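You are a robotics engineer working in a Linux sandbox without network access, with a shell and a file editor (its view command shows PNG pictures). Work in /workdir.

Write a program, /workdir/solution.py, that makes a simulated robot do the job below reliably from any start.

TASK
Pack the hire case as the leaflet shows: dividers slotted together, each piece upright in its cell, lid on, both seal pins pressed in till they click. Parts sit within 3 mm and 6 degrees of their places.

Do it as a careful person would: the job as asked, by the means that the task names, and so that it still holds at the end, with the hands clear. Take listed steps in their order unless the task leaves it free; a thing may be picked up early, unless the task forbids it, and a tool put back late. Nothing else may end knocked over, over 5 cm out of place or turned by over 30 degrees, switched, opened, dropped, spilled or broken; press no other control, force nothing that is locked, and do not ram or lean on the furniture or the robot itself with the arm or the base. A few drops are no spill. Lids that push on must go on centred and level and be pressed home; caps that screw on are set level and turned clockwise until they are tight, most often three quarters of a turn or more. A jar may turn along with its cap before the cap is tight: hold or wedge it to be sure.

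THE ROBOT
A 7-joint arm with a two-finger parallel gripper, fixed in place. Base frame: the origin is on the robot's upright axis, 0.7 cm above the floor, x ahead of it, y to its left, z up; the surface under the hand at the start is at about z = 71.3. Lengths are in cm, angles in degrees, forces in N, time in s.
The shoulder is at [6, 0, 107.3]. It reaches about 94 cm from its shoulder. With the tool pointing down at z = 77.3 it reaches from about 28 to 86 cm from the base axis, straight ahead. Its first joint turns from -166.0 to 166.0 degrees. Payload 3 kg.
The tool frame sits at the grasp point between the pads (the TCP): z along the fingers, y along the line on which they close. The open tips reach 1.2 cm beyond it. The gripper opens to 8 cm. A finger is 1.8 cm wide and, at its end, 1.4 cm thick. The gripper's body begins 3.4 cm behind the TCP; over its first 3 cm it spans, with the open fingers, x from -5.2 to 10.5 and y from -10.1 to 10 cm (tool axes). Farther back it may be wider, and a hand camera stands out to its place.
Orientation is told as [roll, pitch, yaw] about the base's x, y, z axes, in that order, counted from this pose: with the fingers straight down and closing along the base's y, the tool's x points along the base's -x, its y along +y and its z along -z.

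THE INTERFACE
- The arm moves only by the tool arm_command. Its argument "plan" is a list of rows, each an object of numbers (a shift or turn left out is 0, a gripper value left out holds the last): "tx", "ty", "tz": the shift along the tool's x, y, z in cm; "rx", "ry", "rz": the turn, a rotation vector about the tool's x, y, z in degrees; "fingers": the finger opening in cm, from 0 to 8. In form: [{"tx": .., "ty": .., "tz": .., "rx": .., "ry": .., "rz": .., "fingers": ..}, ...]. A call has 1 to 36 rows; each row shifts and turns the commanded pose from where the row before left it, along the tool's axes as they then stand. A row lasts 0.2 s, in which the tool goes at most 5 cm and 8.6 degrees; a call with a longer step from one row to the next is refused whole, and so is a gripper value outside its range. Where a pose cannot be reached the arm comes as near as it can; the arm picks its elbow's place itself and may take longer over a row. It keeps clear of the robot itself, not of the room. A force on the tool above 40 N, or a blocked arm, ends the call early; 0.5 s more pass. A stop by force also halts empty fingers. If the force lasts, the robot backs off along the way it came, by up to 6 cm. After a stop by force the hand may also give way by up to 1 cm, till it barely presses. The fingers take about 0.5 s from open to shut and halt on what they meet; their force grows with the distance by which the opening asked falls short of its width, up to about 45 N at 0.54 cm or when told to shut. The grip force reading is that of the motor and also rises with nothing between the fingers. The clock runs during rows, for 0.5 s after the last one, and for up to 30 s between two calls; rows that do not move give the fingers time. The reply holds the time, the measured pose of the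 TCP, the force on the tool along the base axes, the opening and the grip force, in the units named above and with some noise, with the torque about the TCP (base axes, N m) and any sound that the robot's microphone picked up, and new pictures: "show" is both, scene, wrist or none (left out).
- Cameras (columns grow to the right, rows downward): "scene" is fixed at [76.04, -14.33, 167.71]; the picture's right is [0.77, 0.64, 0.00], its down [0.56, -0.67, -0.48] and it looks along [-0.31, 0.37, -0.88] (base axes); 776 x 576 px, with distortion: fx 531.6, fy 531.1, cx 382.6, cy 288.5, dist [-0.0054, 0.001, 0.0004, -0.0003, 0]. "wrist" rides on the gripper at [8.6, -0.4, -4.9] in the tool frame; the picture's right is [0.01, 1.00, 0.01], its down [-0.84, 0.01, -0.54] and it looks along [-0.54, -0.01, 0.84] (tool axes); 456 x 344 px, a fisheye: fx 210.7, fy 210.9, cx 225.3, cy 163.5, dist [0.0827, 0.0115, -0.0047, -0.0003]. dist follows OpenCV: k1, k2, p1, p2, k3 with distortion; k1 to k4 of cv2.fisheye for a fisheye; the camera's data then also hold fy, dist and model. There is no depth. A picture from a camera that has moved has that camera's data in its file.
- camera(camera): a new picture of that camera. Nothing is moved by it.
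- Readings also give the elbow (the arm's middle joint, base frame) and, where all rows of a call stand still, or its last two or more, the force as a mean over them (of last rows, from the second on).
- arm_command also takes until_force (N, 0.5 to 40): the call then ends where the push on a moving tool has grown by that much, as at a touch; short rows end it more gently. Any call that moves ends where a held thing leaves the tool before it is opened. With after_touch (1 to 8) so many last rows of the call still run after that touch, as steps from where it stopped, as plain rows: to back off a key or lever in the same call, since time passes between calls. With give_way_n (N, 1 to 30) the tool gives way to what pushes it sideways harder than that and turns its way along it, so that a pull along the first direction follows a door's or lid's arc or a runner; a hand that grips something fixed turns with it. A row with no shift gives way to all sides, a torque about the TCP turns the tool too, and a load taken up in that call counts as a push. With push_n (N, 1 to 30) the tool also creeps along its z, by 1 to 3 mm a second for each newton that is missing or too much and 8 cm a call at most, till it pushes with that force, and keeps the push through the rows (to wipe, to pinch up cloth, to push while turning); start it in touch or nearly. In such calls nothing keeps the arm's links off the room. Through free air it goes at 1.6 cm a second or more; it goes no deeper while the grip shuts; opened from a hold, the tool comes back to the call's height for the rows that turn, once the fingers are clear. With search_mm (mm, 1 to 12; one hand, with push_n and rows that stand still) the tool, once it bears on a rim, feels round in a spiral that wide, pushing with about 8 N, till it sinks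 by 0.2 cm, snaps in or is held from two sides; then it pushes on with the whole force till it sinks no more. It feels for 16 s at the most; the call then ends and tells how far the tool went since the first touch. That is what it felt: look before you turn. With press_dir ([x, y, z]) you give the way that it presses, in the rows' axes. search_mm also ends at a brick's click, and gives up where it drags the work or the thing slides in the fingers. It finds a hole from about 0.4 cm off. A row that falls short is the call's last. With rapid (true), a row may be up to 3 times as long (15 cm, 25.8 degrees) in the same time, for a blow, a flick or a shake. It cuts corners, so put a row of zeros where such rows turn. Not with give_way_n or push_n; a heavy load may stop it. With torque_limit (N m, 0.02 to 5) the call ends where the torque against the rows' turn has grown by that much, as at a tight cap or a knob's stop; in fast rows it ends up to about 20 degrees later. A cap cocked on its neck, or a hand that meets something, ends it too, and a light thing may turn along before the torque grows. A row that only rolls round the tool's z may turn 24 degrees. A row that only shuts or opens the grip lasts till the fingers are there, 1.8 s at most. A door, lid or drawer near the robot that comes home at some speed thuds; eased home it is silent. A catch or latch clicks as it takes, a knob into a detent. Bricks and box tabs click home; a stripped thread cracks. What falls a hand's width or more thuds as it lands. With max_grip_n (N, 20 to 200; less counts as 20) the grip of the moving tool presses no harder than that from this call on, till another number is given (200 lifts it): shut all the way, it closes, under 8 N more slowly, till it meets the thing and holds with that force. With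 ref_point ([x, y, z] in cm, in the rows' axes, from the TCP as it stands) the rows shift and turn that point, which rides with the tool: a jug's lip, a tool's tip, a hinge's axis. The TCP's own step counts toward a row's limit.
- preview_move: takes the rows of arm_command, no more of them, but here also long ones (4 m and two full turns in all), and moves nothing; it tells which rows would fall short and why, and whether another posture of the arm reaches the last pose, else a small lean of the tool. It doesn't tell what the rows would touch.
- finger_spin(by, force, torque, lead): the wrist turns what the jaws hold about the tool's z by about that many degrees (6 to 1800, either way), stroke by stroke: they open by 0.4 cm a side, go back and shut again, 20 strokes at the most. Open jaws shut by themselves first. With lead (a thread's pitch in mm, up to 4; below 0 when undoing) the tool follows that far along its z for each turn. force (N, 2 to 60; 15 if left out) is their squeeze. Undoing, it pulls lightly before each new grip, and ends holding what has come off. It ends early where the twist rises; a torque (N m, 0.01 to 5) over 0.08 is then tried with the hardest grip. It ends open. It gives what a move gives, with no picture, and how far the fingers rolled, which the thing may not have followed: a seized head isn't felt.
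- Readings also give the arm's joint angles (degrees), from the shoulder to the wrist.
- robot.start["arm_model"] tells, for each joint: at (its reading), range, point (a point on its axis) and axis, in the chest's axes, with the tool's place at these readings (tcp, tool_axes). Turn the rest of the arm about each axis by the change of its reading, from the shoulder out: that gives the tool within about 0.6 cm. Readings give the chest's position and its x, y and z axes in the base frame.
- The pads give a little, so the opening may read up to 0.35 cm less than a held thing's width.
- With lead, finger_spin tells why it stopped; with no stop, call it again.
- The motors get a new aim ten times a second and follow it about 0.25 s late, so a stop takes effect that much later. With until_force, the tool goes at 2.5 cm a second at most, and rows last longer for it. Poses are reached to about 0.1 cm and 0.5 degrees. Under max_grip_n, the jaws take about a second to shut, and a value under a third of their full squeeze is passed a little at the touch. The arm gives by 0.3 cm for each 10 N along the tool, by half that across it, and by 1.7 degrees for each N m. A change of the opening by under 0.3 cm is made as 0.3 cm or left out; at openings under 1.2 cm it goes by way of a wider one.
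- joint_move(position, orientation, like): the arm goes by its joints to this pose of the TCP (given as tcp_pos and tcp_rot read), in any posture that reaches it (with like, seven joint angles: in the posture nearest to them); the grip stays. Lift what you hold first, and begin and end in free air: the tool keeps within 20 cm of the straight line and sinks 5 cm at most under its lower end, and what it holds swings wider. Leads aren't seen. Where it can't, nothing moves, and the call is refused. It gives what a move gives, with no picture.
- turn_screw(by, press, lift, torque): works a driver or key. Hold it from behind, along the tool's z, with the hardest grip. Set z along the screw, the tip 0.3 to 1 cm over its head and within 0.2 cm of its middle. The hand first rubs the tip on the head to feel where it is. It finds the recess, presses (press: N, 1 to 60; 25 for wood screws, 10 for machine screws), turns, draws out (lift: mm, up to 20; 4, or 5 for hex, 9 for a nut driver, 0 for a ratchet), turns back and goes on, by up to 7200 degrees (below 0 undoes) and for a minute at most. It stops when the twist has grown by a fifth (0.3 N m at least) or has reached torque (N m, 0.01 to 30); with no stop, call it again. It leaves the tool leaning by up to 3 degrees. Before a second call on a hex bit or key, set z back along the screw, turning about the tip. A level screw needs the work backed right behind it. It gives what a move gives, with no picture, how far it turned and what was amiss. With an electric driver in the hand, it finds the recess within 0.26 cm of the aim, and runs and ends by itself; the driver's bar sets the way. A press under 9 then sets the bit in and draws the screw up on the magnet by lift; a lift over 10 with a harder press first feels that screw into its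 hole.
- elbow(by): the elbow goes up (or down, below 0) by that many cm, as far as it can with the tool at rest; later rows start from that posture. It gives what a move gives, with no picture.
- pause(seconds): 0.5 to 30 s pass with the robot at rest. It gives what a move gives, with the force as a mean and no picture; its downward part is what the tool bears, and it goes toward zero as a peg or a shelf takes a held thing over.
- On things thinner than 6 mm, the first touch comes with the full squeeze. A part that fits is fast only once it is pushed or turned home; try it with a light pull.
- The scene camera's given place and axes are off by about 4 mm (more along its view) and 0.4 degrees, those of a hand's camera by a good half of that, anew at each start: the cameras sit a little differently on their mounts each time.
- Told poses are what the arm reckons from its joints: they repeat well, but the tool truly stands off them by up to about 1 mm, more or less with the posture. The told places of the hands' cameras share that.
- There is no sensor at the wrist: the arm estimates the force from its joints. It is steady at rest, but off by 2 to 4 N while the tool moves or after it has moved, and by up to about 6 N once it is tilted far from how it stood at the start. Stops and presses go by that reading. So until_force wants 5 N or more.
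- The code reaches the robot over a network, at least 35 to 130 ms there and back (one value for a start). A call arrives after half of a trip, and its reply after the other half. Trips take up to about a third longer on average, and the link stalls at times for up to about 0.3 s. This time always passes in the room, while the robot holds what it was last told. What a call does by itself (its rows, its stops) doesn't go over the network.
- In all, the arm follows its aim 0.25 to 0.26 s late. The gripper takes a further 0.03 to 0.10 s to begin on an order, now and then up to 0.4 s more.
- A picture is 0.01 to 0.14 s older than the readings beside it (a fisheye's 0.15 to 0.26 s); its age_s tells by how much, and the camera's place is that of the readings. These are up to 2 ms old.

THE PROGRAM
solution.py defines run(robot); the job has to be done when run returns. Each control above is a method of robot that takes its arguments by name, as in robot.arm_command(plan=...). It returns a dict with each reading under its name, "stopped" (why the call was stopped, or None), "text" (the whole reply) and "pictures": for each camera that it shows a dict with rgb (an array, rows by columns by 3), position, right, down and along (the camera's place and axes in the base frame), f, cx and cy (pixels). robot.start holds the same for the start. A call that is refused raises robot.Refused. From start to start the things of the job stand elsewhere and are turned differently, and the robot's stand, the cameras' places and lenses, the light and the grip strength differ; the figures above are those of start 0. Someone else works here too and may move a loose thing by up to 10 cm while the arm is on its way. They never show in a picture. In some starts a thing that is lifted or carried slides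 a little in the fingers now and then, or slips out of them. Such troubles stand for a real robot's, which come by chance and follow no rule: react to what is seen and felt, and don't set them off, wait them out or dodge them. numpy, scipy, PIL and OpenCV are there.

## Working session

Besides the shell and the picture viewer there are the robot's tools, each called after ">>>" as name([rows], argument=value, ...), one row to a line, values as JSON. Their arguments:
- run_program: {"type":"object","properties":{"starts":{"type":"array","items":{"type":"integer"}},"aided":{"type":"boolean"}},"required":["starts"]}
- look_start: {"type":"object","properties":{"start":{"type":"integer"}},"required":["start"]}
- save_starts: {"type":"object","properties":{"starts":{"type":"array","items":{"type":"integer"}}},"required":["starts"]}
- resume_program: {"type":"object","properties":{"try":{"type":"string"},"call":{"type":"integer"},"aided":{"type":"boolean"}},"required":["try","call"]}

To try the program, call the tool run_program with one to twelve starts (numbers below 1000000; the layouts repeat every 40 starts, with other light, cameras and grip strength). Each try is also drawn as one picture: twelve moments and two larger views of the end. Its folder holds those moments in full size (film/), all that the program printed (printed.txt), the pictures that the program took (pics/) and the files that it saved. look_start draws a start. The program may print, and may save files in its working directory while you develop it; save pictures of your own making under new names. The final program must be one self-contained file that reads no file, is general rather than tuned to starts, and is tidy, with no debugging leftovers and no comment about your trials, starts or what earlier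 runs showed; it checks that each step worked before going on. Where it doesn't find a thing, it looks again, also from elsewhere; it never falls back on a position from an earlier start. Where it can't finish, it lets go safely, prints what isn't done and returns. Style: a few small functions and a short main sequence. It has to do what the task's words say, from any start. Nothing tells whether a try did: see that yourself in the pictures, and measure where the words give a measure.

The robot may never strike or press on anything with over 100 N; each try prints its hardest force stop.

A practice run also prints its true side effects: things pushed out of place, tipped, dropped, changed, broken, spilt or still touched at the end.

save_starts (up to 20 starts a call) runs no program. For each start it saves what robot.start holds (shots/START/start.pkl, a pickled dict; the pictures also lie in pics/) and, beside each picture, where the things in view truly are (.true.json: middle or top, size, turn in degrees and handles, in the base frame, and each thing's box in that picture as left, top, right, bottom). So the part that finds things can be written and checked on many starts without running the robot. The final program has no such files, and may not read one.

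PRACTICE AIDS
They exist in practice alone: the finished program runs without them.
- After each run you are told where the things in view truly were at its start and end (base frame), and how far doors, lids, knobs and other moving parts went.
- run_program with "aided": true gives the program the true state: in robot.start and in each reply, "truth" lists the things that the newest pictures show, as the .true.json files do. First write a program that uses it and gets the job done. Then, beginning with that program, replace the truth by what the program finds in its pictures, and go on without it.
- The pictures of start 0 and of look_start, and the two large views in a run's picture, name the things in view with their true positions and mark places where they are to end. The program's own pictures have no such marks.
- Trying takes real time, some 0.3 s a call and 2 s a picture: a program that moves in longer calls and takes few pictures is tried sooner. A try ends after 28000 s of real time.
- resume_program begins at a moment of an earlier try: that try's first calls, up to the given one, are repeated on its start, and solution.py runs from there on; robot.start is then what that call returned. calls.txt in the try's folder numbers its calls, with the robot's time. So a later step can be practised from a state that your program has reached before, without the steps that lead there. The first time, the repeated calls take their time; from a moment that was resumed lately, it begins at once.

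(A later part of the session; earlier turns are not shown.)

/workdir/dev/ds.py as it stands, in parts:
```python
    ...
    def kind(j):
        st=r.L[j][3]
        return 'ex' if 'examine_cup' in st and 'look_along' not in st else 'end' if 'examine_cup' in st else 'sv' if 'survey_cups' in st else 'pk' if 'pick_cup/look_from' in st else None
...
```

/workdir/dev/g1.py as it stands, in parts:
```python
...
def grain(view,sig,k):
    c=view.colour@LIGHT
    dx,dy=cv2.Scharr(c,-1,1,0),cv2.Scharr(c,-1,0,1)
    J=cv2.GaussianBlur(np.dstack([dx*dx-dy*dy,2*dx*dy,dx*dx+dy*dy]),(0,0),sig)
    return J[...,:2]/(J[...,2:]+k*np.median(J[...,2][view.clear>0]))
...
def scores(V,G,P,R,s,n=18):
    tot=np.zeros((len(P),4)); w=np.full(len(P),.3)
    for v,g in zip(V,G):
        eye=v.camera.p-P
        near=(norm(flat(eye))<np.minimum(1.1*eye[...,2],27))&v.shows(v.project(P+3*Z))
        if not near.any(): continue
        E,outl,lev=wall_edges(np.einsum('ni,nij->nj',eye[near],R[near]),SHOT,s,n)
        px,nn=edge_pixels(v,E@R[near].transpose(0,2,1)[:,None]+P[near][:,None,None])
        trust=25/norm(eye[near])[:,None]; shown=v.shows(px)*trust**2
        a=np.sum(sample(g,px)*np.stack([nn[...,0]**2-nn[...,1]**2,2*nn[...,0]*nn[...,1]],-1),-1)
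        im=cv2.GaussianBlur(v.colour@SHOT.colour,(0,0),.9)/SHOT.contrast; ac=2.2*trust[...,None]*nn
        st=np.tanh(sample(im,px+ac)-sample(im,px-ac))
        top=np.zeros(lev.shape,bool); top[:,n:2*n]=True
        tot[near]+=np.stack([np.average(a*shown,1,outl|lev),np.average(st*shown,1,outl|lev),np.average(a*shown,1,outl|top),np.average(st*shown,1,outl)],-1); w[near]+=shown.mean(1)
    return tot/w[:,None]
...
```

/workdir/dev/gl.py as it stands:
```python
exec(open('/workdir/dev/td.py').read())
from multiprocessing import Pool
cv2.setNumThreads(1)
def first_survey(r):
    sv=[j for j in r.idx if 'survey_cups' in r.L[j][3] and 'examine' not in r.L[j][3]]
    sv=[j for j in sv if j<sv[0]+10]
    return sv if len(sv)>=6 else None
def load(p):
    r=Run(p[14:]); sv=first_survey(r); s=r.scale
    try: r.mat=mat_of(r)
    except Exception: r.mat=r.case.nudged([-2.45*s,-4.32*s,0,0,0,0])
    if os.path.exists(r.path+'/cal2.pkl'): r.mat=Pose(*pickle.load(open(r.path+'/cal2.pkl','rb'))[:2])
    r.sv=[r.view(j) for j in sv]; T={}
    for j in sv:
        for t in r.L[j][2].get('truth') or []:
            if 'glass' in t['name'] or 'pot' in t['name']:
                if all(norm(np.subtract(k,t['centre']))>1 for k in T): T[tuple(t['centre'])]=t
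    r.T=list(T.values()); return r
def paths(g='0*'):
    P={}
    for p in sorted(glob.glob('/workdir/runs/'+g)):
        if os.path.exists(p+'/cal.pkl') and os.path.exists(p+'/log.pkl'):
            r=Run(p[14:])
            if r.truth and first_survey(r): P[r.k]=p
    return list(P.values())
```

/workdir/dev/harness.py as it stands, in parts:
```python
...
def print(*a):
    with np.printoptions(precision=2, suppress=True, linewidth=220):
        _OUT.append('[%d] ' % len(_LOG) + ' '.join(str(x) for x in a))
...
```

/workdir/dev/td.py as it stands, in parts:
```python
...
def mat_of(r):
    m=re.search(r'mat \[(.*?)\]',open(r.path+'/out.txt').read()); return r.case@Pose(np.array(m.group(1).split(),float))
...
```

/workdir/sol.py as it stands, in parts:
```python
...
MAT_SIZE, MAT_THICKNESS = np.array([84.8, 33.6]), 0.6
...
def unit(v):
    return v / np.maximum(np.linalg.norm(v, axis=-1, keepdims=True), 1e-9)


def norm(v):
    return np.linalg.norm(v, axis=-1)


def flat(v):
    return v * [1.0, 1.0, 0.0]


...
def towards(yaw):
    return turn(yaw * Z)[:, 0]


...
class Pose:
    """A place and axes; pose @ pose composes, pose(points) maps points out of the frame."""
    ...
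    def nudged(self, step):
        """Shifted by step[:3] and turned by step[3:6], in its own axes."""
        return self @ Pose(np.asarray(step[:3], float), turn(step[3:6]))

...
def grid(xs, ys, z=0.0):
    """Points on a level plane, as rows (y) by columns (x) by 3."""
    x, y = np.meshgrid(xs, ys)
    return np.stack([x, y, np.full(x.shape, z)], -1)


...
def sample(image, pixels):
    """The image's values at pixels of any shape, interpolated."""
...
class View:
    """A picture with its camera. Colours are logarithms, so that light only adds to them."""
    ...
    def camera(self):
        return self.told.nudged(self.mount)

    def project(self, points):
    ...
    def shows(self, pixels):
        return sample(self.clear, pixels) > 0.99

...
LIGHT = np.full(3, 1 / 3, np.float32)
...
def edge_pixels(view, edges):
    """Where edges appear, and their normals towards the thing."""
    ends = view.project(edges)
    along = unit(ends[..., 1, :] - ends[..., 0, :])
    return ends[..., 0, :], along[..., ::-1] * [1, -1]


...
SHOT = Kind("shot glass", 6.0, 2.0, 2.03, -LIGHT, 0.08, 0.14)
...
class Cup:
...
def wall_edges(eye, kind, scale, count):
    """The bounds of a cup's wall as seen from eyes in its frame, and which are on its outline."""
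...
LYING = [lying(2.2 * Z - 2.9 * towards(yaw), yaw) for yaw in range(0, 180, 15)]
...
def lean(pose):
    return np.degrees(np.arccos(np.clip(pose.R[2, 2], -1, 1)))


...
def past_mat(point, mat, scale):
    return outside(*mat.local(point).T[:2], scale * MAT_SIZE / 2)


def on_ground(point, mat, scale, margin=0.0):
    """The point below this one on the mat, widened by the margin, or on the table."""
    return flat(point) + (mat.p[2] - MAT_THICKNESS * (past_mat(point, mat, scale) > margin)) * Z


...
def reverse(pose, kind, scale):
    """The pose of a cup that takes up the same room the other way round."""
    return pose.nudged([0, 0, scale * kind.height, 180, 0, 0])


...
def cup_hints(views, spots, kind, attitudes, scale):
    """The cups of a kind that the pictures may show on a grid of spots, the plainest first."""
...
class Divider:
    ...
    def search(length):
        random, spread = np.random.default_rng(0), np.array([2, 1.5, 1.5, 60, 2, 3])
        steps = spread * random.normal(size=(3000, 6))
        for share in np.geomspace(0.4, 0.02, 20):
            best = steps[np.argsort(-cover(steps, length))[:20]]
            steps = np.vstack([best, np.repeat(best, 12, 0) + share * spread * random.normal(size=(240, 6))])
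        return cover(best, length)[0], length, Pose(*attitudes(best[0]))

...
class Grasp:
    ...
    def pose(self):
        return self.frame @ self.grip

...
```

```bash
cd /workdir && cat > dev/ng.py <<'E'
from functools import cached_property
def _grain(self):
    light = self.colour @ LIGHT
    dx, dy = cv2.Scharr(light, -1, 1, 0), cv2.Scharr(light, -1, 0, 1)
    tensor = cv2.GaussianBlur(np.dstack([dx * dx - dy * dy, 2 * dx * dy, dx * dx + dy * dy]), (0, 0), SIG)
    return tensor[..., :2] / (tensor[..., 2:] + 2 * np.median(tensor[self.clear > 0, 2]))
SIG=0.7
View.grain=cached_property(_grain); View.grain.__set_name__(View,'grain')
View.smooth=cached_property(lambda self: cv2.GaussianBlur(self.colour,(0,0),0.9)); View.smooth.__set_name__(View,'smooth')

def maximise(score, spread, first, rounds):
    random, spread = np.random.default_rng(0), np.array(spread)
    steps = spread * random.normal(size=(first, len(spread)))
    for share in np.geomspace(0.4, 0.04, rounds):
        scores = score(steps)
        best = steps[np.argsort(-scores)[:10]]
        steps = np.vstack([best, np.repeat(best, 8, 0) + share * spread * random.normal(size=(80, len(spread)))])
    return scores.max(), best[0]

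def resting(spots, mat, scale, margin=0.0):
    """The places and axes of cups that stand on the spots: on the mat, on the table or leaning on the mat's edge."""
    past, foot = past_mat(spots, mat, scale), 1.9 * scale
    out = unit(sum((past_mat(spots + 0.01 * axis, mat, scale) - past)[:, None] * axis for axis in (X, Y)))
    past = past - margin
    sine = MAT_THICKNESS / (np.abs(past) + foot) * (past > 0) * (past < foot)
    heights = mat.p[2] - (past > 0) * MAT_THICKNESS + foot * sine
    return flat(spots) + heights[:, None] * Z, Rotation.from_rotvec(np.cross(Z, out) * np.arcsin(sine)[:, None]).as_matrix()

def cup_scores2(views, kind, places, axes, scale, count=12):
    total, weight = np.zeros(len(places)), np.full(len(places), 0.3)
    for view in views:
        eye = view.camera.p - places
        near = (norm(flat(eye)) < np.minimum(1.1 * eye[:, 2], 27)) & view.shows(view.project(places + 3 * Z))
        if not near.any(): continue
        edges, outline, level = wall_edges(np.einsum("ni,nij->nj", eye[near], axes[near]), kind, scale, count)
        pixels, normals = edge_pixels(view, edges @ axes[near, None].swapaxes(2, 3) + places[near, None, None])
        trust = 25 / norm(eye[near])[:, None]
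        across, shown = 2.2 * trust[..., None] * normals, view.shows(pixels) * trust ** 2
        steps = np.tanh((sample(view.smooth, pixels + across) - sample(view.smooth, pixels - across)) @ kind.colour / kind.contrast)
        if kind is SHOT:
            x, y = np.moveaxis(normals, -1, 0)
            steps = 0.3 * steps + np.sum(sample(view.grain, pixels) * np.stack([x * x - y * y, 2 * x * y], -1), -1)
        total[near] += np.average(steps * shown, 1, outline | level & (kind is SHOT))
        weight[near] += shown.mean(1)
    return total / weight

def fit_glass(views, pose, mat, scale, reach=0.35, first=100):
    def poses(steps):
        return resting(pose.p + flat(steps), mat, scale, steps[:, 2].clip(-.5,.5))
    score, best = maximise(lambda steps: cup_scores2(views, SHOT, *poses(steps), scale, 30), (reach, reach, 0.3), first, 3)
    return Cup(SHOT, Pose(*[part[0] for part in poses(best[None])]), score)

def fit_free(views, pose, scale, spread, first=200, rounds=5):
    def poses(steps):
        R = pose.R @ Rotation.from_rotvec(steps[:, 3:], degrees=True).as_matrix()
        return pose(steps[:, :3] + 3 * Z) - 3 * R[:, :, 2], R
    score, best = maximise(lambda steps: cup_scores2(views, SHOT, *poses(steps), scale, 30), spread, first, rounds)
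    return Cup(SHOT, Pose(*[part[0] for part in poses(best[None])]), score)
E
cat > /tmp/h1.py <<'E'
exec(open('/workdir/dev/gl.py').read()); exec(open('/workdir/dev/ng.py').read())
D=pickle.load(open('/tmp/ds.pkl','rb'))
def ld(d):
    r=Run(d['run']); s=r.scale
    try: r.mat=mat_of(r)
    except Exception: r.mat=r.case.nudged([-2.45*s,-4.32*s,0,0,0,0])
    if os.path.exists(r.path+'/cal2.pkl'): r.mat=Pose(*pickle.load(open(r.path+'/cal2.pkl','rb'))[:2])
    return r
def job(d):
    r=ld(d); i=d['ids'][0]; s=r.scale
    m=re.search(r'\[%d\] shot glass \[(.*?)\] (\d+) .*relook \[(.*?)\] (\S+)'%(i+1),open(r.path+'/out.txt').read())
    if not m or int(m.group(2))>45: return None
    p=r.case(np.array(m.group(1).split(),float)); T=[t for t in d['T'] if 'shot' in t['name']]
    if not T: return None
    v=r.view(i); t0=time.time(); c=fit_glass([v],Pose(p),r.mat,s,.25); dt=time.time()-t0
    t=min(T,key=lambda t:norm(flat(t['centre']-p))); old=p+np.r_[np.array(m.group(3).split(),float),0]
    F=[]
    for a in range(0,360,60):
        q=p+5.5*towards(a)
        if min(norm(flat(u['centre']-q)) for u in d['T'])>4.5: F.append(fit_glass([v],Pose(q),r.mat,s,.25).support)
    return d['run'],i,t['tilt'],lean(c.pose),int(m.group(2)),norm(flat(c.pose([0,0,3*s])-t['centre'])),norm(flat(old-t['centre'])),c.support,float(m.group(4)),max(F+[0]),dt
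if __name__=='__main__':
    R=[x for x in Pool(2).map(job,[d for d in D if d['k']=='pk']) if x]; A=np.array([x[2:] for x in R]); print(len(A))
    print('tilt new old | err new old | sup new old false dt'); print(np.percentile(A,[0,1,5,50,95,99,100],axis=0))
    up=A[:,0]<2; print(np.percentile(A[up,3:5],[50,90,99],axis=0))
    for x in R:
        if x[5]>.3 or x[7]<.3 or abs(x[2]-x[3])>5 or x[8]<.27: print(x[:2],np.round(x[2:],2))
E
time python3 /tmp/h1.py
```

```text
221
tilt new old | err new old | sup new old false dt
[[ 0.     0.     0.     0.011  0.016  0.184  0.2    0.04   0.014]
 [ 0.     0.     0.     0.016  0.039  0.288  0.28   0.07   0.015]
 [ 0.     0.     0.     0.037  0.07   0.37   0.32   0.088  0.016]
 [ 0.     0.     0.     0.133  0.306  0.572  0.54   0.162  0.017]
 [11.    11.59  11.     0.35   1.003  0.706  0.65   0.273  0.019]
 [13.    14.275 13.     0.588  1.265  0.748  0.706  0.359  0.02 ]
 [14.    14.913 13.     0.775  1.357  0.755  0.76   0.482  0.021]]
[[0.134 0.269]
 [0.276 0.588]
 [0.426 1.303]]
('020_start13', 323) [0.   0.   0.   0.37 1.25 0.36 0.46 0.18 0.02]
('028_start16', 390) [0.   0.   0.   0.59 0.22 0.35 0.36 0.22 0.02]
('030_start0', 362) [10.    0.    9.    0.77  1.26  0.21  0.42  0.2   0.02]
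('030_start0', 379) [10.    9.46 10.    0.4   0.95  0.18  0.44  0.22  0.02]
('030_start23', 305) [0.   0.   0.   0.42 1.23 0.43 0.48 0.2  0.02]
('030_start24', 427) [0.   0.   0.   0.34 0.29 0.37 0.39 0.14 0.02]
('030_start8', 466) [ 9.    0.   10.    0.16  0.18  0.4   0.33  0.1   0.02]
('030_start9', 287) [9.   0.   9.   0.55 0.76 0.39 0.41 0.18 0.02]
('030_start9', 318) [10.   11.62 11.    0.35  0.21  0.51  0.48  0.14  0.02]
('031_start16', 116) [10.    0.   10.    0.06  0.46  0.41  0.37  0.04  0.02]
('032_start45', 246) [0.   0.   0.   0.33 0.34 0.61 0.57 0.12 0.02]
('032_start45', 263) [0.   0.   0.   0.31 0.26 0.48 0.38 0.17 0.02]
('032_start48', 309) [9.   0.   8.   0.48 0.39 0.37 0.31 0.18 0.02]
('032_start49', 284) [9.   0.   9.   0.62 0.76 0.28 0.25 0.16 0.02]
('032_start49', 301) [0.   0.   0.   0.31 0.29 0.6  0.48 0.32 0.02]
('033_start49', 297) [0.   0.   0.   0.31 0.33 0.7  0.55 0.13 0.02]
('033_start49', 311) [9.   9.32 9.   0.58 0.56 0.3  0.28 0.14 0.02]
('033_start49', 339) [0.   0.   0.   0.35 0.31 0.61 0.51 0.34 0.01]
('033_start55', 352) [0.   0.   0.   0.31 0.18 0.51 0.48 0.19 0.02]
('033_start65', 341) [0.   0.   0.   0.37 0.57 0.55 0.51 0.18 0.02]
('036_start52', 411) [0.   0.   0.   0.43 1.36 0.49 0.56 0.27 0.02]
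('036_start70', 425) [13.    9.29 12.    0.32  1.14  0.59  0.59  0.22  0.02]
('036_start71', 246) [0.   0.   0.   0.32 0.35 0.55 0.45 0.19 0.02]
('036_start72', 339) [10.    0.   10.    0.35  0.69  0.31  0.2   0.25  0.02]
real	0m28.289s
user	0m52.424s
sys	0m1.015s
```

```bash
cd /workdir && cat > /tmp/h2.py <<'E'
src=open('/tmp/h1.py').read(); exec(src[:src.index('def job')])
def target(V):
    A=np.zeros((3,3)); b=np.zeros(3)
    P=np.array([v.told.p for v in V]); 
    f=lambda q: norm(P-q)-21
    return least_squares(f,P.mean(0)-19*Z).x
def job(d):
    r=ld(d); s=r.scale; i=d['ids'][-1]
    m=re.search(r'\[%d\]   examined (\w+) \w+ \[(.*?)\] (.*)'%(i+1),open(r.path+'/out.txt').read())
    if not m or m.group(1)!='shot' or len(d['ids'])<3: return None
    V=[r.view(j) for j in d['ids']]; mid=on_ground(r.case(np.r_[np.array(m.group(2).split(),float)[:2],0]),r.mat,s); t0=time.time()
    spots=mid+grid(*[np.arange(-3,3,.3)]*2); pts=spots.reshape(-1,3)
    sc=cup_scores2(V,SHOT,*resting(pts,r.mat,s),s); st=fit_glass(V,Pose(pts[sc.argmax()]),r.mat,s,.25)
    ud=fit_free(V,reverse(st.pose,SHOT,s),s,(.15,.15,0,0,0,0),50,2)
    ly=[]
    for h in islice(cup_hints(V,spots,SHOT,LYING,s),1):
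        ly=sorted([fit_free(V,p,s,(.15,.4,.7,6,1,0),400,6) for p in (h.pose,reverse(h.pose,SHOT,s))],key=lambda c:-c.support)
    T=[t for t in d['T'] if norm(flat(t['centre']-mid))<3.5]; t=T[0] if T else None
    err=lambda c: round(float(norm(flat(c.pose([0,0,3*s])-t['centre']))),2) if t else -1
    return d['run'],i,(t['name'][:2],t['tilt']) if t else None,round(st.support,2),round(ud.support,2),[round(float(c.support),2) for c in ly],err(st),[err(c) for c in ly[:1]],m.group(3)[-60:],round(time.time()-t0,1)
if __name__=='__main__':
    R=[x for x in Pool(2).map(job,[d for d in D if d['k']=='ex']) if x]; print(len(R))
    for x in R:
        if x[2]: print(*x)
    F=np.array([[x[3],x[4],max(x[5]+[0])] for x in R if not x[2]]); print(len(F),np.percentile(F,[50,90,97,99,100],axis=0))
    for x in R:
        if not x[2] and max(x[3],x[4],*x[5])>.3: print(*x)
E
time python3 /tmp/h2.py
```

```text
442
020_start13 204 ('sh', 0) 0.7 0.63 [0.36, 0.34] 0.1 [0.11] 0 0.37 [(0, 40, 0.45), (88, -13, 0.17)] 0.5
020_start16 243 ('sh', 9) 0.53 0.4 [0.19, 0.16] 0.18 [0.82] 9 0.36 [(9, -88, 0.43), (90, -30, 0.22)] 0.4
020_start17 208 ('sh', 12) 0.47 0.39 [0.17, 0.16] 0.04 [2.57] 11 0.38 [(85, 91, 0.2)] 0.4
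020_start17 336 ('sh', 11) 0.5 0.39 [0.15, 0.11] 0.07 [0.59] 10 0.39 [(82, 90, 0.18)] 0.4
020_start17 362 ('sh', 11) 0.51 0.41 [0.14, 0.1] 0.04 [0.53] 11 0.38 [(87, 87, 0.2)] 0.4
020_start17 391 ('sh', 11) 0.52 0.41 [0.13, 0.09] 0.09 [0.93] 11 0.39 [(9, 107, 0.28), (83, 89, 0.19)] 0.4
020_start17 423 ('sh', 11) 0.52 0.41 [0.14, 0.1] 0.04 [1.02] 11 0.38 [(9, 114, 0.28), (87, 91, 0.21)] 0.4
020_start17 449 ('sh', 11) 0.52 0.43 [0.14, 0.09] 0.02 [0.73] 11 0.4 [(8, 119, 0.27), (83, 91, 0.19)] 0.4
020_start17 464 ('sh', 11) 0.55 0.42 [0.16, 0.15] 0.03 [0.98] 90 0.28 [(11, 91, 0.37), (90, 111, 0.2)] 0.4
027_start1 111 ('sh', 0) 0.59 0.49 [0.23, 0.22] 0.16 [0.64] 0 0.38 [(0, 40, 0.48), (93, -62, 0.22)] 0.4
027_start1 174 ('sh', 0) 0.58 0.47 [0.24, 0.19] 0.14 [0.83] 0 0.38 [(0, 40, 0.49), (87, 116, 0.2)] 0.4
027_start1 208 ('sh', 0) 0.59 0.48 [0.23, 0.22] 0.22 [0.68] 0 0.36 [(0, 40, 0.49), (93, -63, 0.19)] 0.4
027_start1 273 ('sh', 0) 0.59 0.47 [0.24, 0.2] 0.12 [0.74] 0 0.39 [(0, 40, 0.49), (93, -62, 0.2)] 0.4
027_start17 24 ('sh', 12) 0.49 0.36 [0.17, 0.15] 0.06 [3.59] 11 0.4 [(12, 85, 0.46), (91, 65, 0.22)] 0.4
027_start17 76 ('sh', 12) 0.5 0.33 [0.08, 0.07] 0.06 [2.67] 10 0.38 [(11, 85, 0.45), (94, -119, 0.13)] 0.4
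027_start17 213 ('sh', 12) 0.48 0.34 [0.14, 0.13] 0.06 [1.28] 12 0.39 [(10, 87, 0.43), (92, 24, 0.16)] 0.4
027_start17 286 ('sh', 12) 0.47 0.33 [0.09, 0.06] 0.04 [3.6] 11 0.39 [(11, 84, 0.45), (93, 65, 0.25)] 0.4
028_start16 34 ('sh', 9) 0.53 0.41 [0.16, 0.15] 0.13 [1.1] 9 0.37 [(10, -86, 0.49), (86, -12, 0.18)] 0.4
028_start16 56 ('sh', 9) 0.51 0.4 [0.19, 0.18] 0.04 [1.08] 10 0.39 [(10, -84, 0.42), (91, -159, 0.18)] 0.4
028_start16 116 ('sa', 0) 0.63 0.75 [0.33, 0.33] 0.05 [0.06] 0 0.38 [(0, 49, 0.3), (93, -159, 0.3)] 0.4
028_start16 119 ('sh', 9) 0.51 0.39 [0.2, 0.15] 0.08 [0.87] 9 0.37 [(9, -92, 0.49), (86, -35, 0.2)] 0.4
028_start16 163 ('sa', 0) 0.64 0.75 [0.42, 0.39] 0.05 [0.53] 0 0.37 [(0, 49, 0.32), (91, -161, 0.28)] 0.4
028_start16 183 ('sa', 0) 0.64 0.74 [0.39, 0.38] 0.05 [0.42] 90 0.29 [(0, 49, 0.29), (88, 14, 0.31)] 0.4
028_start16 354 ('sa', 0) 0.66 0.74 [0.44, 0.41] 0.08 [0.65] 0 0.37 [(0, 49, 0.31), (92, -152, 0.3)] 0.4
028_start30 131 ('sh', 86) 0.18 0.21 [0.38, 0.31] 1.04 [0.03] 90 0.4 [(0, 49, 0.08), (87, 97, 0.69)] 0.4
028_start30 165 ('sh', 86) 0.13 0.14 [0.37, 0.32] 3.56 [0.11] 90 0.37 [(0, 49, 0.1), (87, 96, 0.66)] 0.5
028_start30 218 ('sh', 86) 0.13 0.15 [0.36, 0.31] 3.55 [0.1] 90 0.39 [(0, 49, 0.09), (87, 97, 0.65)] 0.4
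028_start30 283 ('sh', 86) 0.15 0.25 [0.38, 0.33] 1.03 [0.11] 90 0.39 [(0, 49, 0.09), (87, 97, 0.68)] 0.4
028_start30 329 ('sh', 86) 0.12 0.14 [0.37, 0.32] 3.57 [0.06] 90 0.37 [(0, 49, 0.12), (87, 96, 0.65)] 0.4
029_start16 31 ('sh', 9) 0.51 0.38 [0.18, 0.15] 0.11 [0.97] 9 0.36 [(10, -85, 0.5), (85, 12, 0.2)] 0.4
029_start16 56 ('sh', 9) 0.51 0.37 [0.19, 0.16] 0.07 [1.0] 9 0.38 [(10, -86, 0.49), (87, -23, 0.19)] 0.4
029_start16 91 ('sh', 9) 0.51 0.38 [0.2, 0.15] 0.08 [0.88] 9 0.39 [(9, -89, 0.44), (92, -41, 0.22)] 0.4
029_start16 128 ('sh', 9) 0.52 0.39 [0.17, 0.15] 0.08 [0.78] 10 0.38 [(10, -85, 0.5), (90, 13, 0.18)] 0.4
029_start16 165 ('sh', 9) 0.51 0.39 [0.19, 0.16] 0.07 [0.81] 10 0.37 [(9, -86, 0.5), (91, -158, 0.25)] 0.4
029_start25 142 ('sh', 86) 0.1 0.09 [0.29, 0.2] 3.58 [0.06] 90 0.54 [(0, 51, 0.14), (87, -66, 0.81)] 0.4
029_start25 198 ('sh', 86) 0.1 0.07 [0.43, 0.32] 2.14 [0.16] 90 0.61 [(0, 51, 0.16), (87, -99, 0.85)] 0.4
029_start30 126 ('sh', 88) 0.16 0.12 [0.48, 0.44] 1.97 [0.09] 90 0.54 [(0, 49, 0.21), (89, 2, 0.79)] 0.4
029_start30 185 ('sh', 88) 0.17 0.2 [0.48, 0.4] 0.29 [0.16] 90 0.51 [(0, 49, 0.21), (88, 2, 0.79)] 0.4
029_start30 229 ('sh', 88) 0.15 0.1 [0.46, 0.43] 2.01 [0.07] 90 0.48 [(0, 49, 0.18), (90, 2, 0.8)] 0.4
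029_start30 273 ('sh', 88) 0.18 0.23 [0.47, 0.41] 0.77 [0.06] 90 0.5 [(0, 49, 0.22), (88, 2, 0.8)] 0.4
029_start30 317 ('sh', 88) 0.15 0.2 [0.48, 0.44] 0.26 [0.1] 90 0.56 [(0, 49, 0.2), (89, 2, 0.84)] 0.4
030_start1 25 ('sh', 0) 0.59 0.47 [0.24, 0.21] 0.12 [0.85] 0 0.4 [(0, 40, 0.51), (93, -64, 0.19)] 0.4
030_start1 193 ('sh', 0) 0.59 0.46 [0.2, 0.2] 0.17 [0.75] 0 0.37 [(0, 41, 0.5), (91, -63, 0.2)] 0.4
030_start22 25 ('sh', 10) 0.45 0.35 [0.24, 0.21] 0.14 [0.78] 9 0.38 [(10, -87, 0.47), (91, 96, 0.23)] 0.4
030_start22 188 ('sh', 10) 0.45 0.35 [0.21, 0.19] 0.08 [4.3] 9 0.38 [(10, -88, 0.47), (89, 91, 0.22)] 0.4
030_start22 291 ('sh', 9) 0.46 0.35 [0.23, 0.22] 0.05 [5.07] 9 0.39 [(9, -89, 0.44), (91, 100, 0.14)] 0.4
030_start22 327 ('sh', 9) 0.46 0.35 [0.25, 0.21] 0.07 [0.82] 9 0.36 [(10, -87, 0.45), (90, 99, 0.23)] 0.4
030_start22 347 ('sh', 9) 0.45 0.35 [0.23, 0.21] 0.07 [4.35] 9 0.39 [(10, -86, 0.45), (88, 93, 0.17)] 0.4
030_start8 393 ('sh', 9) 0.43 0.24 [0.2, 0.19] 0.14 [0.47] 10 0.4 [(9, 91, 0.38), (90, -146, 0.2)] 0.4
031_start16 21 ('sh', 10) 0.71 0.56 [0.24, 0.23] 0.02 [0.84] 8 0.39 [(10, 1, 0.54), (88, 161, 0.22), (170, -179, 0.25)] 0.4
031_start16 24 ('sh', 10) 0.59 0.51 [0.18, 0.15] 0.1 [0.78] 10 0.39 [(10, -91, 0.51), (90, -20, 0.26), (170, 89, 0.26)] 0.4
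031_start16 27 ('sh', 9) 0.54 0.4 [0.18, 0.18] 0.09 [0.88] 9 0.35 [(10, -85, 0.52), (91, 21, 0.21), (170, 95, 0.22)] 0.4
031_start16 60 ('sh', 9) 0.53 0.39 [0.2, 0.15] 0.07 [0.92] 9 0.37 [(9, -85, 0.47), (92, -40, 0.19), (171, 95, 0.27)] 0.4
031_start16 86 ('sh', 9) 0.51 0.4 [0.19, 0.16] 0.04 [1.07] 9 0.39 [(9, -91, 0.45), (92, -41, 0.2), (171, 89, 0.25)] 0.4
031_start16 143 ('sh', 9) 0.53 0.4 [0.17, 0.16] 0.07 [1.04] 9 0.39 [(9, -93, 0.48), (91, 159, 0.15), (171, 87, 0.25)] 0.4
031_start16 156 ('sh', 88) 0.19 0.16 [0.37, 0.28] 0.21 [0.18] 90 0.62 [(0, 49, 0.2), (90, -147, 0.73), (180, -41, 0.16)] 0.4
031_start16 208 ('sh', 9) 0.51 0.4 [0.2, 0.17] 0.06 [0.84] 9 0.39 [(10, -86, 0.48), (92, 141, 0.19), (170, 94, 0.27)] 0.4
031_start16 219 ('sh', 88) 0.18 0.16 [0.41, 0.3] 0.21 [0.17] 90 0.64 [(0, 49, 0.2), (90, -147, 0.74), (180, -41, 0.18)] 0.4
031_start16 267 ('sh', 9) 0.53 0.41 [0.17, 0.16] 0.08 [1.11] 10 0.39 [(10, -84, 0.48), (92, 177, 0.16), (170, 96, 0.24)] 0.4
031_start16 270 ('sh', 88) 0.16 0.13 [0.42, 0.3] 1.35 [0.33] 90 0.6 [(0, 50, 0.14), (91, -147, 0.77), (180, -40, 0.14)] 0.4
031_start22 21 ('sh', 10) 0.46 0.34 [0.14, 0.13] 0.11 [1.06] 9 0.37 [(10, -86, 0.48), (91, 152, 0.18), (170, 94, 0.24)] 0.4
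031_start22 50 ('sh', 10) 0.46 0.35 [0.22, 0.19] 0.09 [4.34] 9 0.36 [(10, -86, 0.45), (91, 96, 0.16), (170, 94, 0.26)] 0.4
031_start22 79 ('sh', 10) 0.45 0.34 [0.21, 0.2] 0.1 [0.69] 9 0.39 [(9, -87, 0.43), (90, -89, 0.21), (171, 93, 0.3)] 0.4
031_start22 113 ('sh', 10) 0.44 0.34 [0.11, 0.1] 0.09 [4.02] 9 0.39 [(10, -86, 0.43), (91, 146, 0.2), (170, 94, 0.25)] 0.4
031_start22 230 ('sh', 9) 0.43 0.34 [0.22, 0.2] 0.07 [0.74] 9 0.37 [(10, -86, 0.42), (89, -87, 0.14), (170, 94, 0.24)] 0.4
031_start22 264 ('sh', 9) 0.43 0.33 [0.22, 0.2] 0.06 [0.79] 9 0.39 [(10, -89, 0.45), (89, 96, 0.22), (170, 91, 0.29)] 0.4
031_start9 21 ('sh', 10) 0.57 0.49 [0.21, 0.18] 0.1 [0.66] 11 0.37 [(10, 88, 0.45), (92, -131, 0.22), (170, -92, 0.26)] 0.4
031_start9 68 ('sh', 10) 0.57 0.47 [0.23, 0.19] 0.03 [0.8] 10 0.39 [(10, 90, 0.5), (91, -135, 0.2), (170, -90, 0.29)] 0.4
032_start43 21 ('sh', 0) 0.59 0.45 [0.24, 0.23] 0.09 [0.93] 0 0.39 [(0, 44, 0.42), (90, 93, 0.28), (180, -46, 0.31)] 0.4
032_start43 24 ('sh', 0) 0.66 0.59 [0.2, 0.18] 0.11 [0.76] 0 0.39 [(0, 44, 0.5), (89, 151, 0.22), (180, -46, 0.33)] 0.4
032_start43 189 ('sh', 0) 0.58 0.45 [0.24, 0.22] 0.13 [0.86] 0 0.38 [(0, 44, 0.43), (90, 94, 0.24), (180, -46, 0.31)] 0.4
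032_start43 192 ('sh', 0) 0.65 0.57 [0.24, 0.23] 0.09 [5.06] 0 0.38 [(0, 44, 0.47), (90, -9, 0.22), (180, -46, 0.36)] 0.4
032_start43 214 ('sh', 0) 0.64 0.56 [0.21, 0.2] 0.11 [0.98] 0 0.4 [(0, 44, 0.5), (93, -143, 0.23), (180, -46, 0.34)] 0.4
032_start43 217 ('sh', 0) 0.58 0.46 [0.24, 0.21] 0.13 [0.99] 0 0.35 [(0, 44, 0.46), (89, 93, 0.27), (180, -46, 0.31)] 0.4
032_start46 21 ('sh', 13) 0.56 0.37 [0.17, 0.14] 0.07 [1.37] 10 0.37 [(12, -92, 0.54), (90, -75, 0.26), (168, 88, 0.32)] 0.4
032_start46 248 ('sh', 13) 0.55 0.36 [0.21, 0.19] 0.08 [1.26] 10 0.39 [(12, -90, 0.51), (92, -155, 0.24), (168, 90, 0.32)] 0.4
032_start49 21 ('sh', 9) 0.39 0.28 [0.15, 0.14] 0.1 [0.09] 9 0.37 [(8, -92, 0.45), (89, -154, 0.23), (172, 88, 0.26)] 0.4
032_start49 24 ('sh', 10) 0.51 0.43 [0.2, 0.15] 0.29 [0.61] 11 0.35 [(12, 85, 0.46), (91, 44, 0.19), (168, -95, 0.22)] 0.4
032_start49 209 ('sh', 10) 0.48 0.41 [0.23, 0.19] 0.25 [1.84] 11 0.39 [(11, 85, 0.44), (90, 29, 0.2), (169, -95, 0.18)] 0.4
032_start51 21 ('sh', 11) 0.6 0.45 [0.23, 0.21] 0.12 [0.74] 11 0.39 [(11, -1, 0.61), (92, -93, 0.18), (169, 179, 0.23)] 0.4
032_start51 162 ('sh', 0) 0.61 0.48 [0.25, 0.23] 0.14 [1.05] 0 0.4 [(0, 44, 0.54), (91, 120, 0.29), (180, -46, 0.37)] 0.4
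032_start51 196 ('sh', 11) 0.58 0.43 [0.25, 0.2] 0.14 [1.37] 11 0.4 [(11, -1, 0.62), (89, 77, 0.23), (169, 179, 0.24)] 0.4
032_start51 269 ('sh', 11) 0.58 0.43 [0.21, 0.18] 0.14 [0.83] 11 0.37 [(11, -1, 0.6), (91, -45, 0.21), (169, 179, 0.25)] 0.4
032_start53 21 ('sh', 9) 0.49 0.35 [0.2, 0.19] 0.08 [0.78] 9 0.38 [(5, 123, 0.29), (90, 176, 0.32), (175, -57, 0.22)] 0.4
032_start53 25 ('sh', 11) 0.49 0.37 [0.15, 0.13] 0.03 [1.01] 11 0.37 [(11, -93, 0.44), (89, -17, 0.18), (169, 87, 0.27)] 0.4
032_start53 62 ('sh', 9) 0.64 0.5 [0.25, 0.2] 0.16 [0.82] 90 0.31 [(8, 89, 0.52), (91, 151, 0.28), (172, -91, 0.21)] 0.4
032_start62 21 ('sh', 10) 0.57 0.44 [0.23, 0.21] 0.01 [0.71] 10 0.4 [(8, -76, 0.46), (89, 92, 0.23), (172, 104, 0.29)] 0.5
032_start62 24 ('sh', 0) 0.39 0.28 [0.14, 0.13] 0.05 [0.67] 0 0.39 [(0, 47, 0.34), (90, -125, 0.22), (180, -43, 0.3)] 0.5
032_start62 272 ('sh', 0) 0.66 0.55 [0.15, 0.14] 0.01 [1.01] 0 0.57 [(0, 47, 0.51), (92, -152, 0.22), (180, -43, 0.4)] 0.5
032_start63 189 ('sh', 9) 0.59 0.5 [0.17, 0.16] 0.15 [0.84] 9 0.38 [(10, -94, 0.48), (89, 154, 0.26), (170, 86, 0.23)] 0.4
033_start49 21 ('sh', 9) 0.4 0.29 [0.16, 0.16] 0.15 [4.19] 9 0.36 [(9, -83, 0.45), (88, -153, 0.21), (171, 97, 0.26)] 0.4
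033_start49 24 ('sh', 10) 0.5 0.42 [0.23, 0.17] 0.31 [0.47] 10 0.33 [(11, 87, 0.45), (91, 43, 0.23), (169, -93, 0.19)] 0.4
033_start49 214 ('sh', 10) 0.5 0.42 [0.21, 0.19] 0.35 [0.52] 10 0.4 [(11, 84, 0.45), (91, 26, 0.2), (169, -96, 0.19)] 0.4
033_start56 183 ('sh', 9) 0.45 0.28 [0.16, 0.14] 0.13 [0.95] 8 0.4 [(8, -93, 0.49), (91, -142, 0.21), (172, 87, 0.33)] 0.4
033_start57 194 ('sh', 12) 0.63 0.49 [0.14, 0.14] 0.11 [3.17] 13 0.4 [(9, 90, 0.48), (92, -118, 0.2), (171, -90, 0.37)] 0.4
033_start60 21 ('sh', 9) 0.56 0.44 [0.19, 0.14] 0.12 [0.95] 9 0.4 [(9, -89, 0.53), (89, 93, 0.23), (171, 91, 0.26)] 0.4
033_start60 192 ('sh', 9) 0.59 0.43 [0.25, 0.25] 0.03 [0.29] 8 0.39 [(8, -87, 0.5), (84, -136, 0.22), (172, 93, 0.29)] 0.4
033_start68 21 ('sh', 0) 0.71 0.66 [0.21, 0.21] 0.03 [0.3] 0 0.39 [(0, 44, 0.55), (87, -163, 0.26), (180, -46, 0.41)] 0.4
033_start77 21 ('sh', 10) 0.65 0.5 [0.25, 0.2] 0.08 [0.87] 8 0.38 [(9, 88, 0.61), (92, 105, 0.3), (171, -92, 0.3)] 0.4
036_start50 21 ('sh', 0) 0.63 0.59 [0.14, 0.12] 0.02 [3.83] 0 0.38 [(0, 41, 0.47), (91, -168, 0.19), (180, -49, 0.37)] 0.4
036_start50 24 ('sh', 10) 0.59 0.44 [0.21, 0.19] 0.06 [1.63] 9 0.36 [(10, 90, 0.46), (87, 130, 0.2), (170, -90, 0.25)] 0.4
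036_start50 221 ('sh', 0) 0.58 0.56 [0.16, 0.15] 0.05 [0.54] 0 0.39 [(0, 41, 0.45), (92, -157, 0.2), (180, -49, 0.38)] 0.4
036_start52 21 ('sh', 12) 0.49 0.48 [0.26, 0.2] 0.12 [1.01] 13 0.4 [(11, 99, 0.45), (92, 118, 0.29), (169, -81, 0.29)] 0.4
036_start52 312 ('sh', 88) 0.15 0.16 [0.39, 0.28] 1.15 [0.04] 90 0.38 [(0, 48, 0.19), (88, 39, 0.76), (180, -42, 0.19)] 0.4
036_start52 389 ('sh', 88) 0.15 0.13 [0.31, 0.25] 0.21 [0.12] 90 0.75 [(0, 47, 0.18), (89, -31, 0.74), (180, -43, 0.21)] 0.4
036_start52 409 ('sh', 0) 0.72 0.63 [0.22, 0.2] 0.11 [0.42] 0 0.73 [(0, 47, 0.55), (92, 42, 0.22), (180, -43, 0.38)] 0.4
036_start59 300 ('sh', 0) 0.29 0.23 [0.15, 0.14] 0.22 [0.4] 0 0.32 [(0, 40, 0.26), (91, -122, 0.24), (180, -50, 0.2)] 0.4
036_start59 306 ('sh', 0) 0.3 0.25 [0.18, 0.17] 0.13 [0.51] 90 0.31 [(0, 40, 0.23), (91, -121, 0.2), (180, -50, 0.27)] 0.4
036_start59 312 ('sh', 0) 0.33 0.22 [0.16, 0.16] 0.19 [1.03] 90 0.26 [(0, 40, 0.19), (90, 43, 0.23), (180, -50, 0.07)] 0.4
036_start59 393 ('sh', 0) 0.29 0.22 [0.18, 0.14] 0.12 [1.16] 0 0.29 [(0, 39, 0.27), (92, 51, 0.23), (180, -51, 0.23)] 0.4
036_start59 402 ('sh', 0) 0.29 0.25 [0.18, 0.17] 0.14 [0.92] 90 0.31 [(0, 39, 0.2), (87, 139, 0.24), (180, -51, 0.29)] 0.4
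036_start59 543 ('sh', 0) 0.32 0.25 [0.2, 0.17] 0.07 [0.85] 0 0.33 [(0, 39, 0.31), (89, -125, 0.23), (180, -51, 0.25)] 0.4
036_start59 558 ('sh', 0) 0.35 0.3 [0.11, 0.11] 0.04 [2.03] 90 0.3 [(0, 39, 0.26), (93, -41, 0.26), (180, -51, 0.27)] 0.4
036_start59 598 ('sh', 0) 0.3 0.23 [0.18, 0.17] 0.21 [0.8] 0 0.31 [(0, 39, 0.26), (91, -123, 0.23), (180, -51, 0.19)] 0.4
036_start59 614 ('sh', 0) 0.29 0.26 [0.15, 0.13] 0.17 [0.59] 90 0.3 [(0, 39, 0.23), (92, 53, 0.21), (180, -51, 0.25)] 0.4
036_start59 652 ('sh', 0) 0.3 0.23 [0.17, 0.16] 0.2 [1.09] 0 0.29 [(0, 39, 0.26), (92, -123, 0.21), (180, -51, 0.2)] 0.4
036_start59 658 ('sh', 0) 0.35 0.3 [0.2, 0.18] 0.11 [0.79] 90 0.32 [(0, 39, 0.23), (90, -38, 0.24), (180, -51, 0.27)] 0.4
036_start59 703 ('sh', 0) 0.33 0.26 [0.13, 0.13] 0.14 [1.75] 0 0.3 [(0, 39, 0.32), (92, -123, 0.22), (180, -51, 0.25)] 0.4
036_start59 719 ('sh', 0) 0.35 0.28 [0.12, 0.1] 0.07 [1.88] 90 0.29 [(0, 39, 0.23), (92, 56, 0.22), (180, -51, 0.27)] 0.4
036_start59 756 ('sh', 0) 0.32 0.26 [0.2, 0.18] 0.11 [0.66] 0 0.28 [(0, 39, 0.28), (90, 55, 0.23), (180, -51, 0.24)] 0.4
036_start59 762 ('sh', 0) 0.35 0.29 [0.2, 0.14] 0.12 [0.71] 90 0.32 [(0, 39, 0.31), (90, 160, 0.22), (180, -51, 0.22)] 0.4
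036_start66 21 ('sh', 10) 0.44 0.32 [0.18, 0.17] 0.17 [1.27] 11 0.38 [(9, -93, 0.45), (93, 171, 0.25), (171, 87, 0.32)] 0.4
036_start66 194 ('sh', 10) 0.43 0.32 [0.18, 0.16] 0.02 [1.26] 11 0.4 [(9, -90, 0.43), (91, 0, 0.24), (171, 90, 0.34)] 0.4
036_start70 297 ('sh', 13) 0.72 0.59 [0.24, 0.22] 0.09 [0.31] 10 0.39 [(12, -1, 0.62), (88, -139, 0.21), (168, 179, 0.32)] 0.4
036_start72 21 ('sh', 12) 0.56 0.42 [0.2, 0.2] 0.09 [0.29] 12 0.39 [(12, -91, 0.58), (87, -132, 0.25), (168, 89, 0.35)] 0.4
036_start72 186 ('sh', 10) 0.49 0.24 [0.27, 0.2] 0.12 [1.04] 14 0.38 [(10, -3, 0.54), (91, 19, 0.19), (170, 177, 0.27)] 0.4
036_start73 21 ('sh', 9) 0.55 0.39 [0.21, 0.18] 0.08 [0.59] 9 0.35 [(9, -90, 0.44), (90, -156, 0.19), (171, 90, 0.28)] 0.4
036_start73 183 ('sh', 9) 0.55 0.37 [0.16, 0.13] 0.08 [0.95] 8 0.35 [(8, -94, 0.45), (92, -37, 0.2), (172, 86, 0.26)] 0.4
036_start73 236 ('sh', 9) 0.57 0.39 [0.2, 0.2] 0.02 [1.01] 9 0.38 [(9, -90, 0.48), (88, 42, 0.22), (171, 90, 0.26)] 0.4
036_start73 376 ('sh', 13) 0.71 0.53 [0.22, 0.21] 0.15 [0.18] 14 0.36 [(13, 90, 0.65), (91, 104, 0.23), (167, -90, 0.31)] 0.4
036_start74 182 ('sh', 11) 0.58 0.47 [0.21, 0.16] 0.11 [0.59] 11 0.39 [(11, 90, 0.56), (89, 61, 0.26), (169, -90, 0.22)] 0.4
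036_start74 280 ('sh', 11) 0.6 0.47 [0.2, 0.11] 0.09 [0.65] 12 0.4 [(11, 86, 0.54), (90, 118, 0.26), (169, -94, 0.22)] 0.4
036_start75 199 ('sh', 13) 0.39 0.31 [0.23, 0.19] 0.16 [1.0] 0 0.32 [(12, 0, 0.47), (90, -29, 0.17), (168, 180, 0.24)] 0.4
036_start75 279 ('sh', 0) 0.73 0.65 [0.27, 0.26] 0.02 [0.83] 0 0.3 [(0, 52, 0.62), (91, -157, 0.21), (180, -38, 0.3)] 0.4
036_start75 282 ('sh', 15) 0.62 0.4 [0.13, 0.12] 0.05 [4.92] 0 0.29 [(0, 52, 0.22), (88, -137, 0.25), (180, -38, 0.18)] 0.4
036_start75 465 ('sh', 0) 0.73 0.63 [0.18, 0.18] 0.09 [0.78] 0 0.32 [(0, 51, 0.59), (89, 167, 0.24), (180, -39, 0.3)] 0.4
036_start75 471 ('sh', 15) 0.61 0.41 [0.21, 0.19] 0.03 [0.57] 0 0.28 [(0, 51, 0.23), (89, 3, 0.25), (180, -39, 0.18)] 0.4
036_start75 486 ('sh', 15) 0.59 0.4 [0.17, 0.16] 0.03 [1.29] 90 0.25 [(0, 51, 0.17), (87, 35, 0.24), (180, -39, 0.23)] 0.4
036_start75 615 ('sh', 15) 0.61 0.41 [0.2, 0.16] 0.05 [4.35] 0 0.28 [(0, 51, 0.23), (91, 40, 0.2), (180, -39, 0.17)] 0.4
036_start75 622 ('sh', 15) 0.6 0.41 [0.18, 0.17] 0.11 [1.13] 90 0.3 [(6, -38, 0.22), (93, 142, 0.23), (174, 142, 0.31)] 0.4
036_start75 665 ('sh', 15) 0.62 0.42 [0.14, 0.11] 0.07 [4.9] 0 0.28 [(0, 51, 0.22), (92, 1, 0.25), (180, -39, 0.21)] 0.4
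036_start75 684 ('sh', 15) 0.6 0.39 [0.24, 0.22] 0.02 [0.92] 90 0.25 [(7, -45, 0.23), (90, -8, 0.22), (173, 135, 0.28)] 0.4
036_start75 715 ('sh', 15) 0.61 0.42 [0.21, 0.2] 0.06 [0.59] 0 0.31 [(0, 51, 0.24), (86, -137, 0.24), (180, -39, 0.18)] 0.4
036_start75 731 ('sh', 15) 0.59 0.38 [0.18, 0.16] 0.06 [1.24] 90 0.25 [(6, -45, 0.23), (94, 145, 0.24), (174, 135, 0.3)] 0.4
036_start75 769 ('sh', 15) 0.62 0.39 [0.14, 0.11] 0.05 [5.09] 0 0.3 [(0, 51, 0.2), (87, -137, 0.25), (180, -39, 0.21)] 0.4
036_start75 785 ('sh', 15) 0.59 0.4 [0.17, 0.17] 0.02 [1.35] 90 0.25 [(6, -31, 0.25), (91, -27, 0.26), (174, 149, 0.27)] 0.4
036_start75 791 ('sh', 15) 0.53 0.37 [0.2, 0.18] 0.07 [1.04] 90 0.22 [(0, 51, 0.16), (88, 51, 0.25), (180, -39, 0.17)] 0.4
036_start75 824 ('sh', 15) 0.62 0.41 [0.13, 0.12] 0.08 [4.84] 0 0.3 [(0, 51, 0.26), (94, 4, 0.26), (180, -39, 0.17)] 0.4
036_start75 839 ('sh', 15) 0.59 0.39 [0.17, 0.17] 0.04 [1.09] 90 0.25 [(6, -38, 0.24), (88, -41, 0.26), (174, 142, 0.31)] 0.4
036_start75 849 ('sh', 15) 0.54 0.41 [0.25, 0.19] 0.18 [0.31] 90 0.22 [(0, 51, 0.14), (90, 49, 0.24), (180, -39, 0.12)] 0.4
036_start76 287 ('sh', 0) 0.61 0.45 [0.17, 0.16] 0.04 [0.48] 0 0.39 [(0, 44, 0.54), (93, 170, 0.17), (180, -46, 0.37)] 0.4
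291 [[0.14  0.13  0.16 ]
 [0.25  0.27  0.25 ]
 [0.4   0.34  0.29 ]
 [0.442 0.541 0.351]
 [0.6   0.66  0.42 ]]
020_start16 332 None 0.31 0.27 [0.23, 0.22] -1 [-1] 90 0.35 [(0, 49, 0.17), (90, 106, 0.22)] 0.4
020_start16 470 None 0.47 0.52 [0.2, 0.14] -1 [-1] 0 0.28 [(0, 49, 0.21), (94, -71, 0.2)] 0.4
020_start16 473 None 0.31 0.27 [0.18, 0.16] -1 [-1] 90 0.38 [(0, 49, 0.21), (93, -70, 0.23)] 0.4
028_start16 293 None 0.35 0.29 [0.26, 0.23] -1 [-1] 90 0.37 [(0, 49, 0.11), (91, 108, 0.31)] 0.4
028_start16 306 None 0.25 0.22 [0.35, 0.31] -1 [-1] 90 0.27 [(0, 49, 0.19), (89, 92, 0.32)] 0.4
028_start16 360 None 0.6 0.52 [0.15, 0.1] -1 [-1] 0 0.28 [(0, 49, 0.17), (89, 4, 0.32)] 0.4
028_start16 367 None 0.29 0.28 [0.36, 0.33] -1 [-1] 90 0.39 [(0, 49, 0.14), (90, -72, 0.29)] 0.4
028_start30 173 None 0.18 0.16 [0.34, 0.34] -1 [-1] 90 0.32 [(0, 49, 0.18), (92, -117, 0.31)] 0.4
028_start30 223 None 0.12 0.13 [0.35, 0.33] -1 [-1] 90 0.34 [(0, 49, 0.18), (90, 64, 0.34)] 0.4
028_start5 115 None 0.41 0.54 [0.3, 0.3] -1 [-1] 90 0.36 [(0, 44, 0.21), (90, -169, 0.36)] 0.4
028_start5 187 None 0.41 0.55 [0.17, 0.16] -1 [-1] 90 0.35 [(0, 44, 0.21), (91, 36, 0.3)] 0.4
029_start25 191 None 0.44 0.66 [] -1 [] 0 0.29 [(0, 51, 0.19)] 0.3
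036_start59 422 None 0.46 0.61 [0.29, 0.29] -1 [-1] 90 0.26 [(0, 39, 0.12), (96, 171, 0.29), (180, -51, 0.15)] 0.5
036_start59 563 None 0.4 0.33 [0.17, 0.15] -1 [-1] 90 0.27 [(0, 39, 0.21), (90, -35, 0.27), (180, -51, 0.14)] 0.4
036_start59 626 None 0.39 0.34 [0.17, 0.13] -1 [-1] 90 0.24 [(0, 39, 0.17), (90, -32, 0.27), (180, -51, 0.19)] 0.4
036_start59 668 None 0.4 0.34 [0.18, 0.16] -1 [-1] 90 0.27 [(0, 39, 0.18), (90, -128, 0.28), (180, -51, 0.17)] 0.4
036_start59 709 None 0.4 0.33 [0.14, 0.13] -1 [-1] 90 0.3 [(0, 39, 0.16), (91, -38, 0.26), (180, -51, 0.12)] 0.4
036_start59 722 None 0.33 0.32 [0.16, 0.14] -1 [-1] 90 0.26 [(0, 39, 0.18), (90, 168, 0.23), (180, -51, 0.14)] 0.4
036_start59 770 None 0.41 0.34 [0.16, 0.14] -1 [-1] 90 0.27 [(0, 39, 0.2), (89, -33, 0.29), (180, -51, 0.12)] 0.4
036_start73 310 None 0.36 0.37 [0.18, 0.17] -1 [-1] 0 0.29 [(0, 44, 0.16), (92, 31, 0.13), (180, -46, 0.14)] 0.4
036_start73 409 None 0.37 0.33 [0.15, 0.15] -1 [-1] 90 0.27 [(0, 44, 0.15), (90, 117, 0.13), (180, -46, 0.1)] 0.4
036_start75 629 None 0.25 0.28 [0.42, 0.39] -1 [-1] 90 0.28 [(0, 51, 0.07), (94, 94, 0.2), (180, -39, 0.07)] 0.3
036_start75 672 None 0.32 0.28 [0.12, 0.12] -1 [-1] 90 0.27 [(0, 51, 0.09), (89, -94, 0.28), (180, -39, 0.1)] 0.3
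036_start75 776 None 0.32 0.27 [0.14, 0.14] -1 [-1] 90 0.26 [(0, 51, 0.15), (88, -120, 0.19), (180, -39, 0.07)] 0.3
036_start75 788 None 0.25 0.34 [] -1 [] 90 0.23 [(0, 51, 0.07), (180, -39, 0.03)] 0.3
036_start75 843 None 0.25 0.28 [0.39, 0.35] -1 [-1] 90 0.25 [(0, 51, 0.1), (93, 110, 0.18), (180, -39, 0.07)] 0.3
real	2m4.108s
user	3m46.884s
sys	0m3.264s
```

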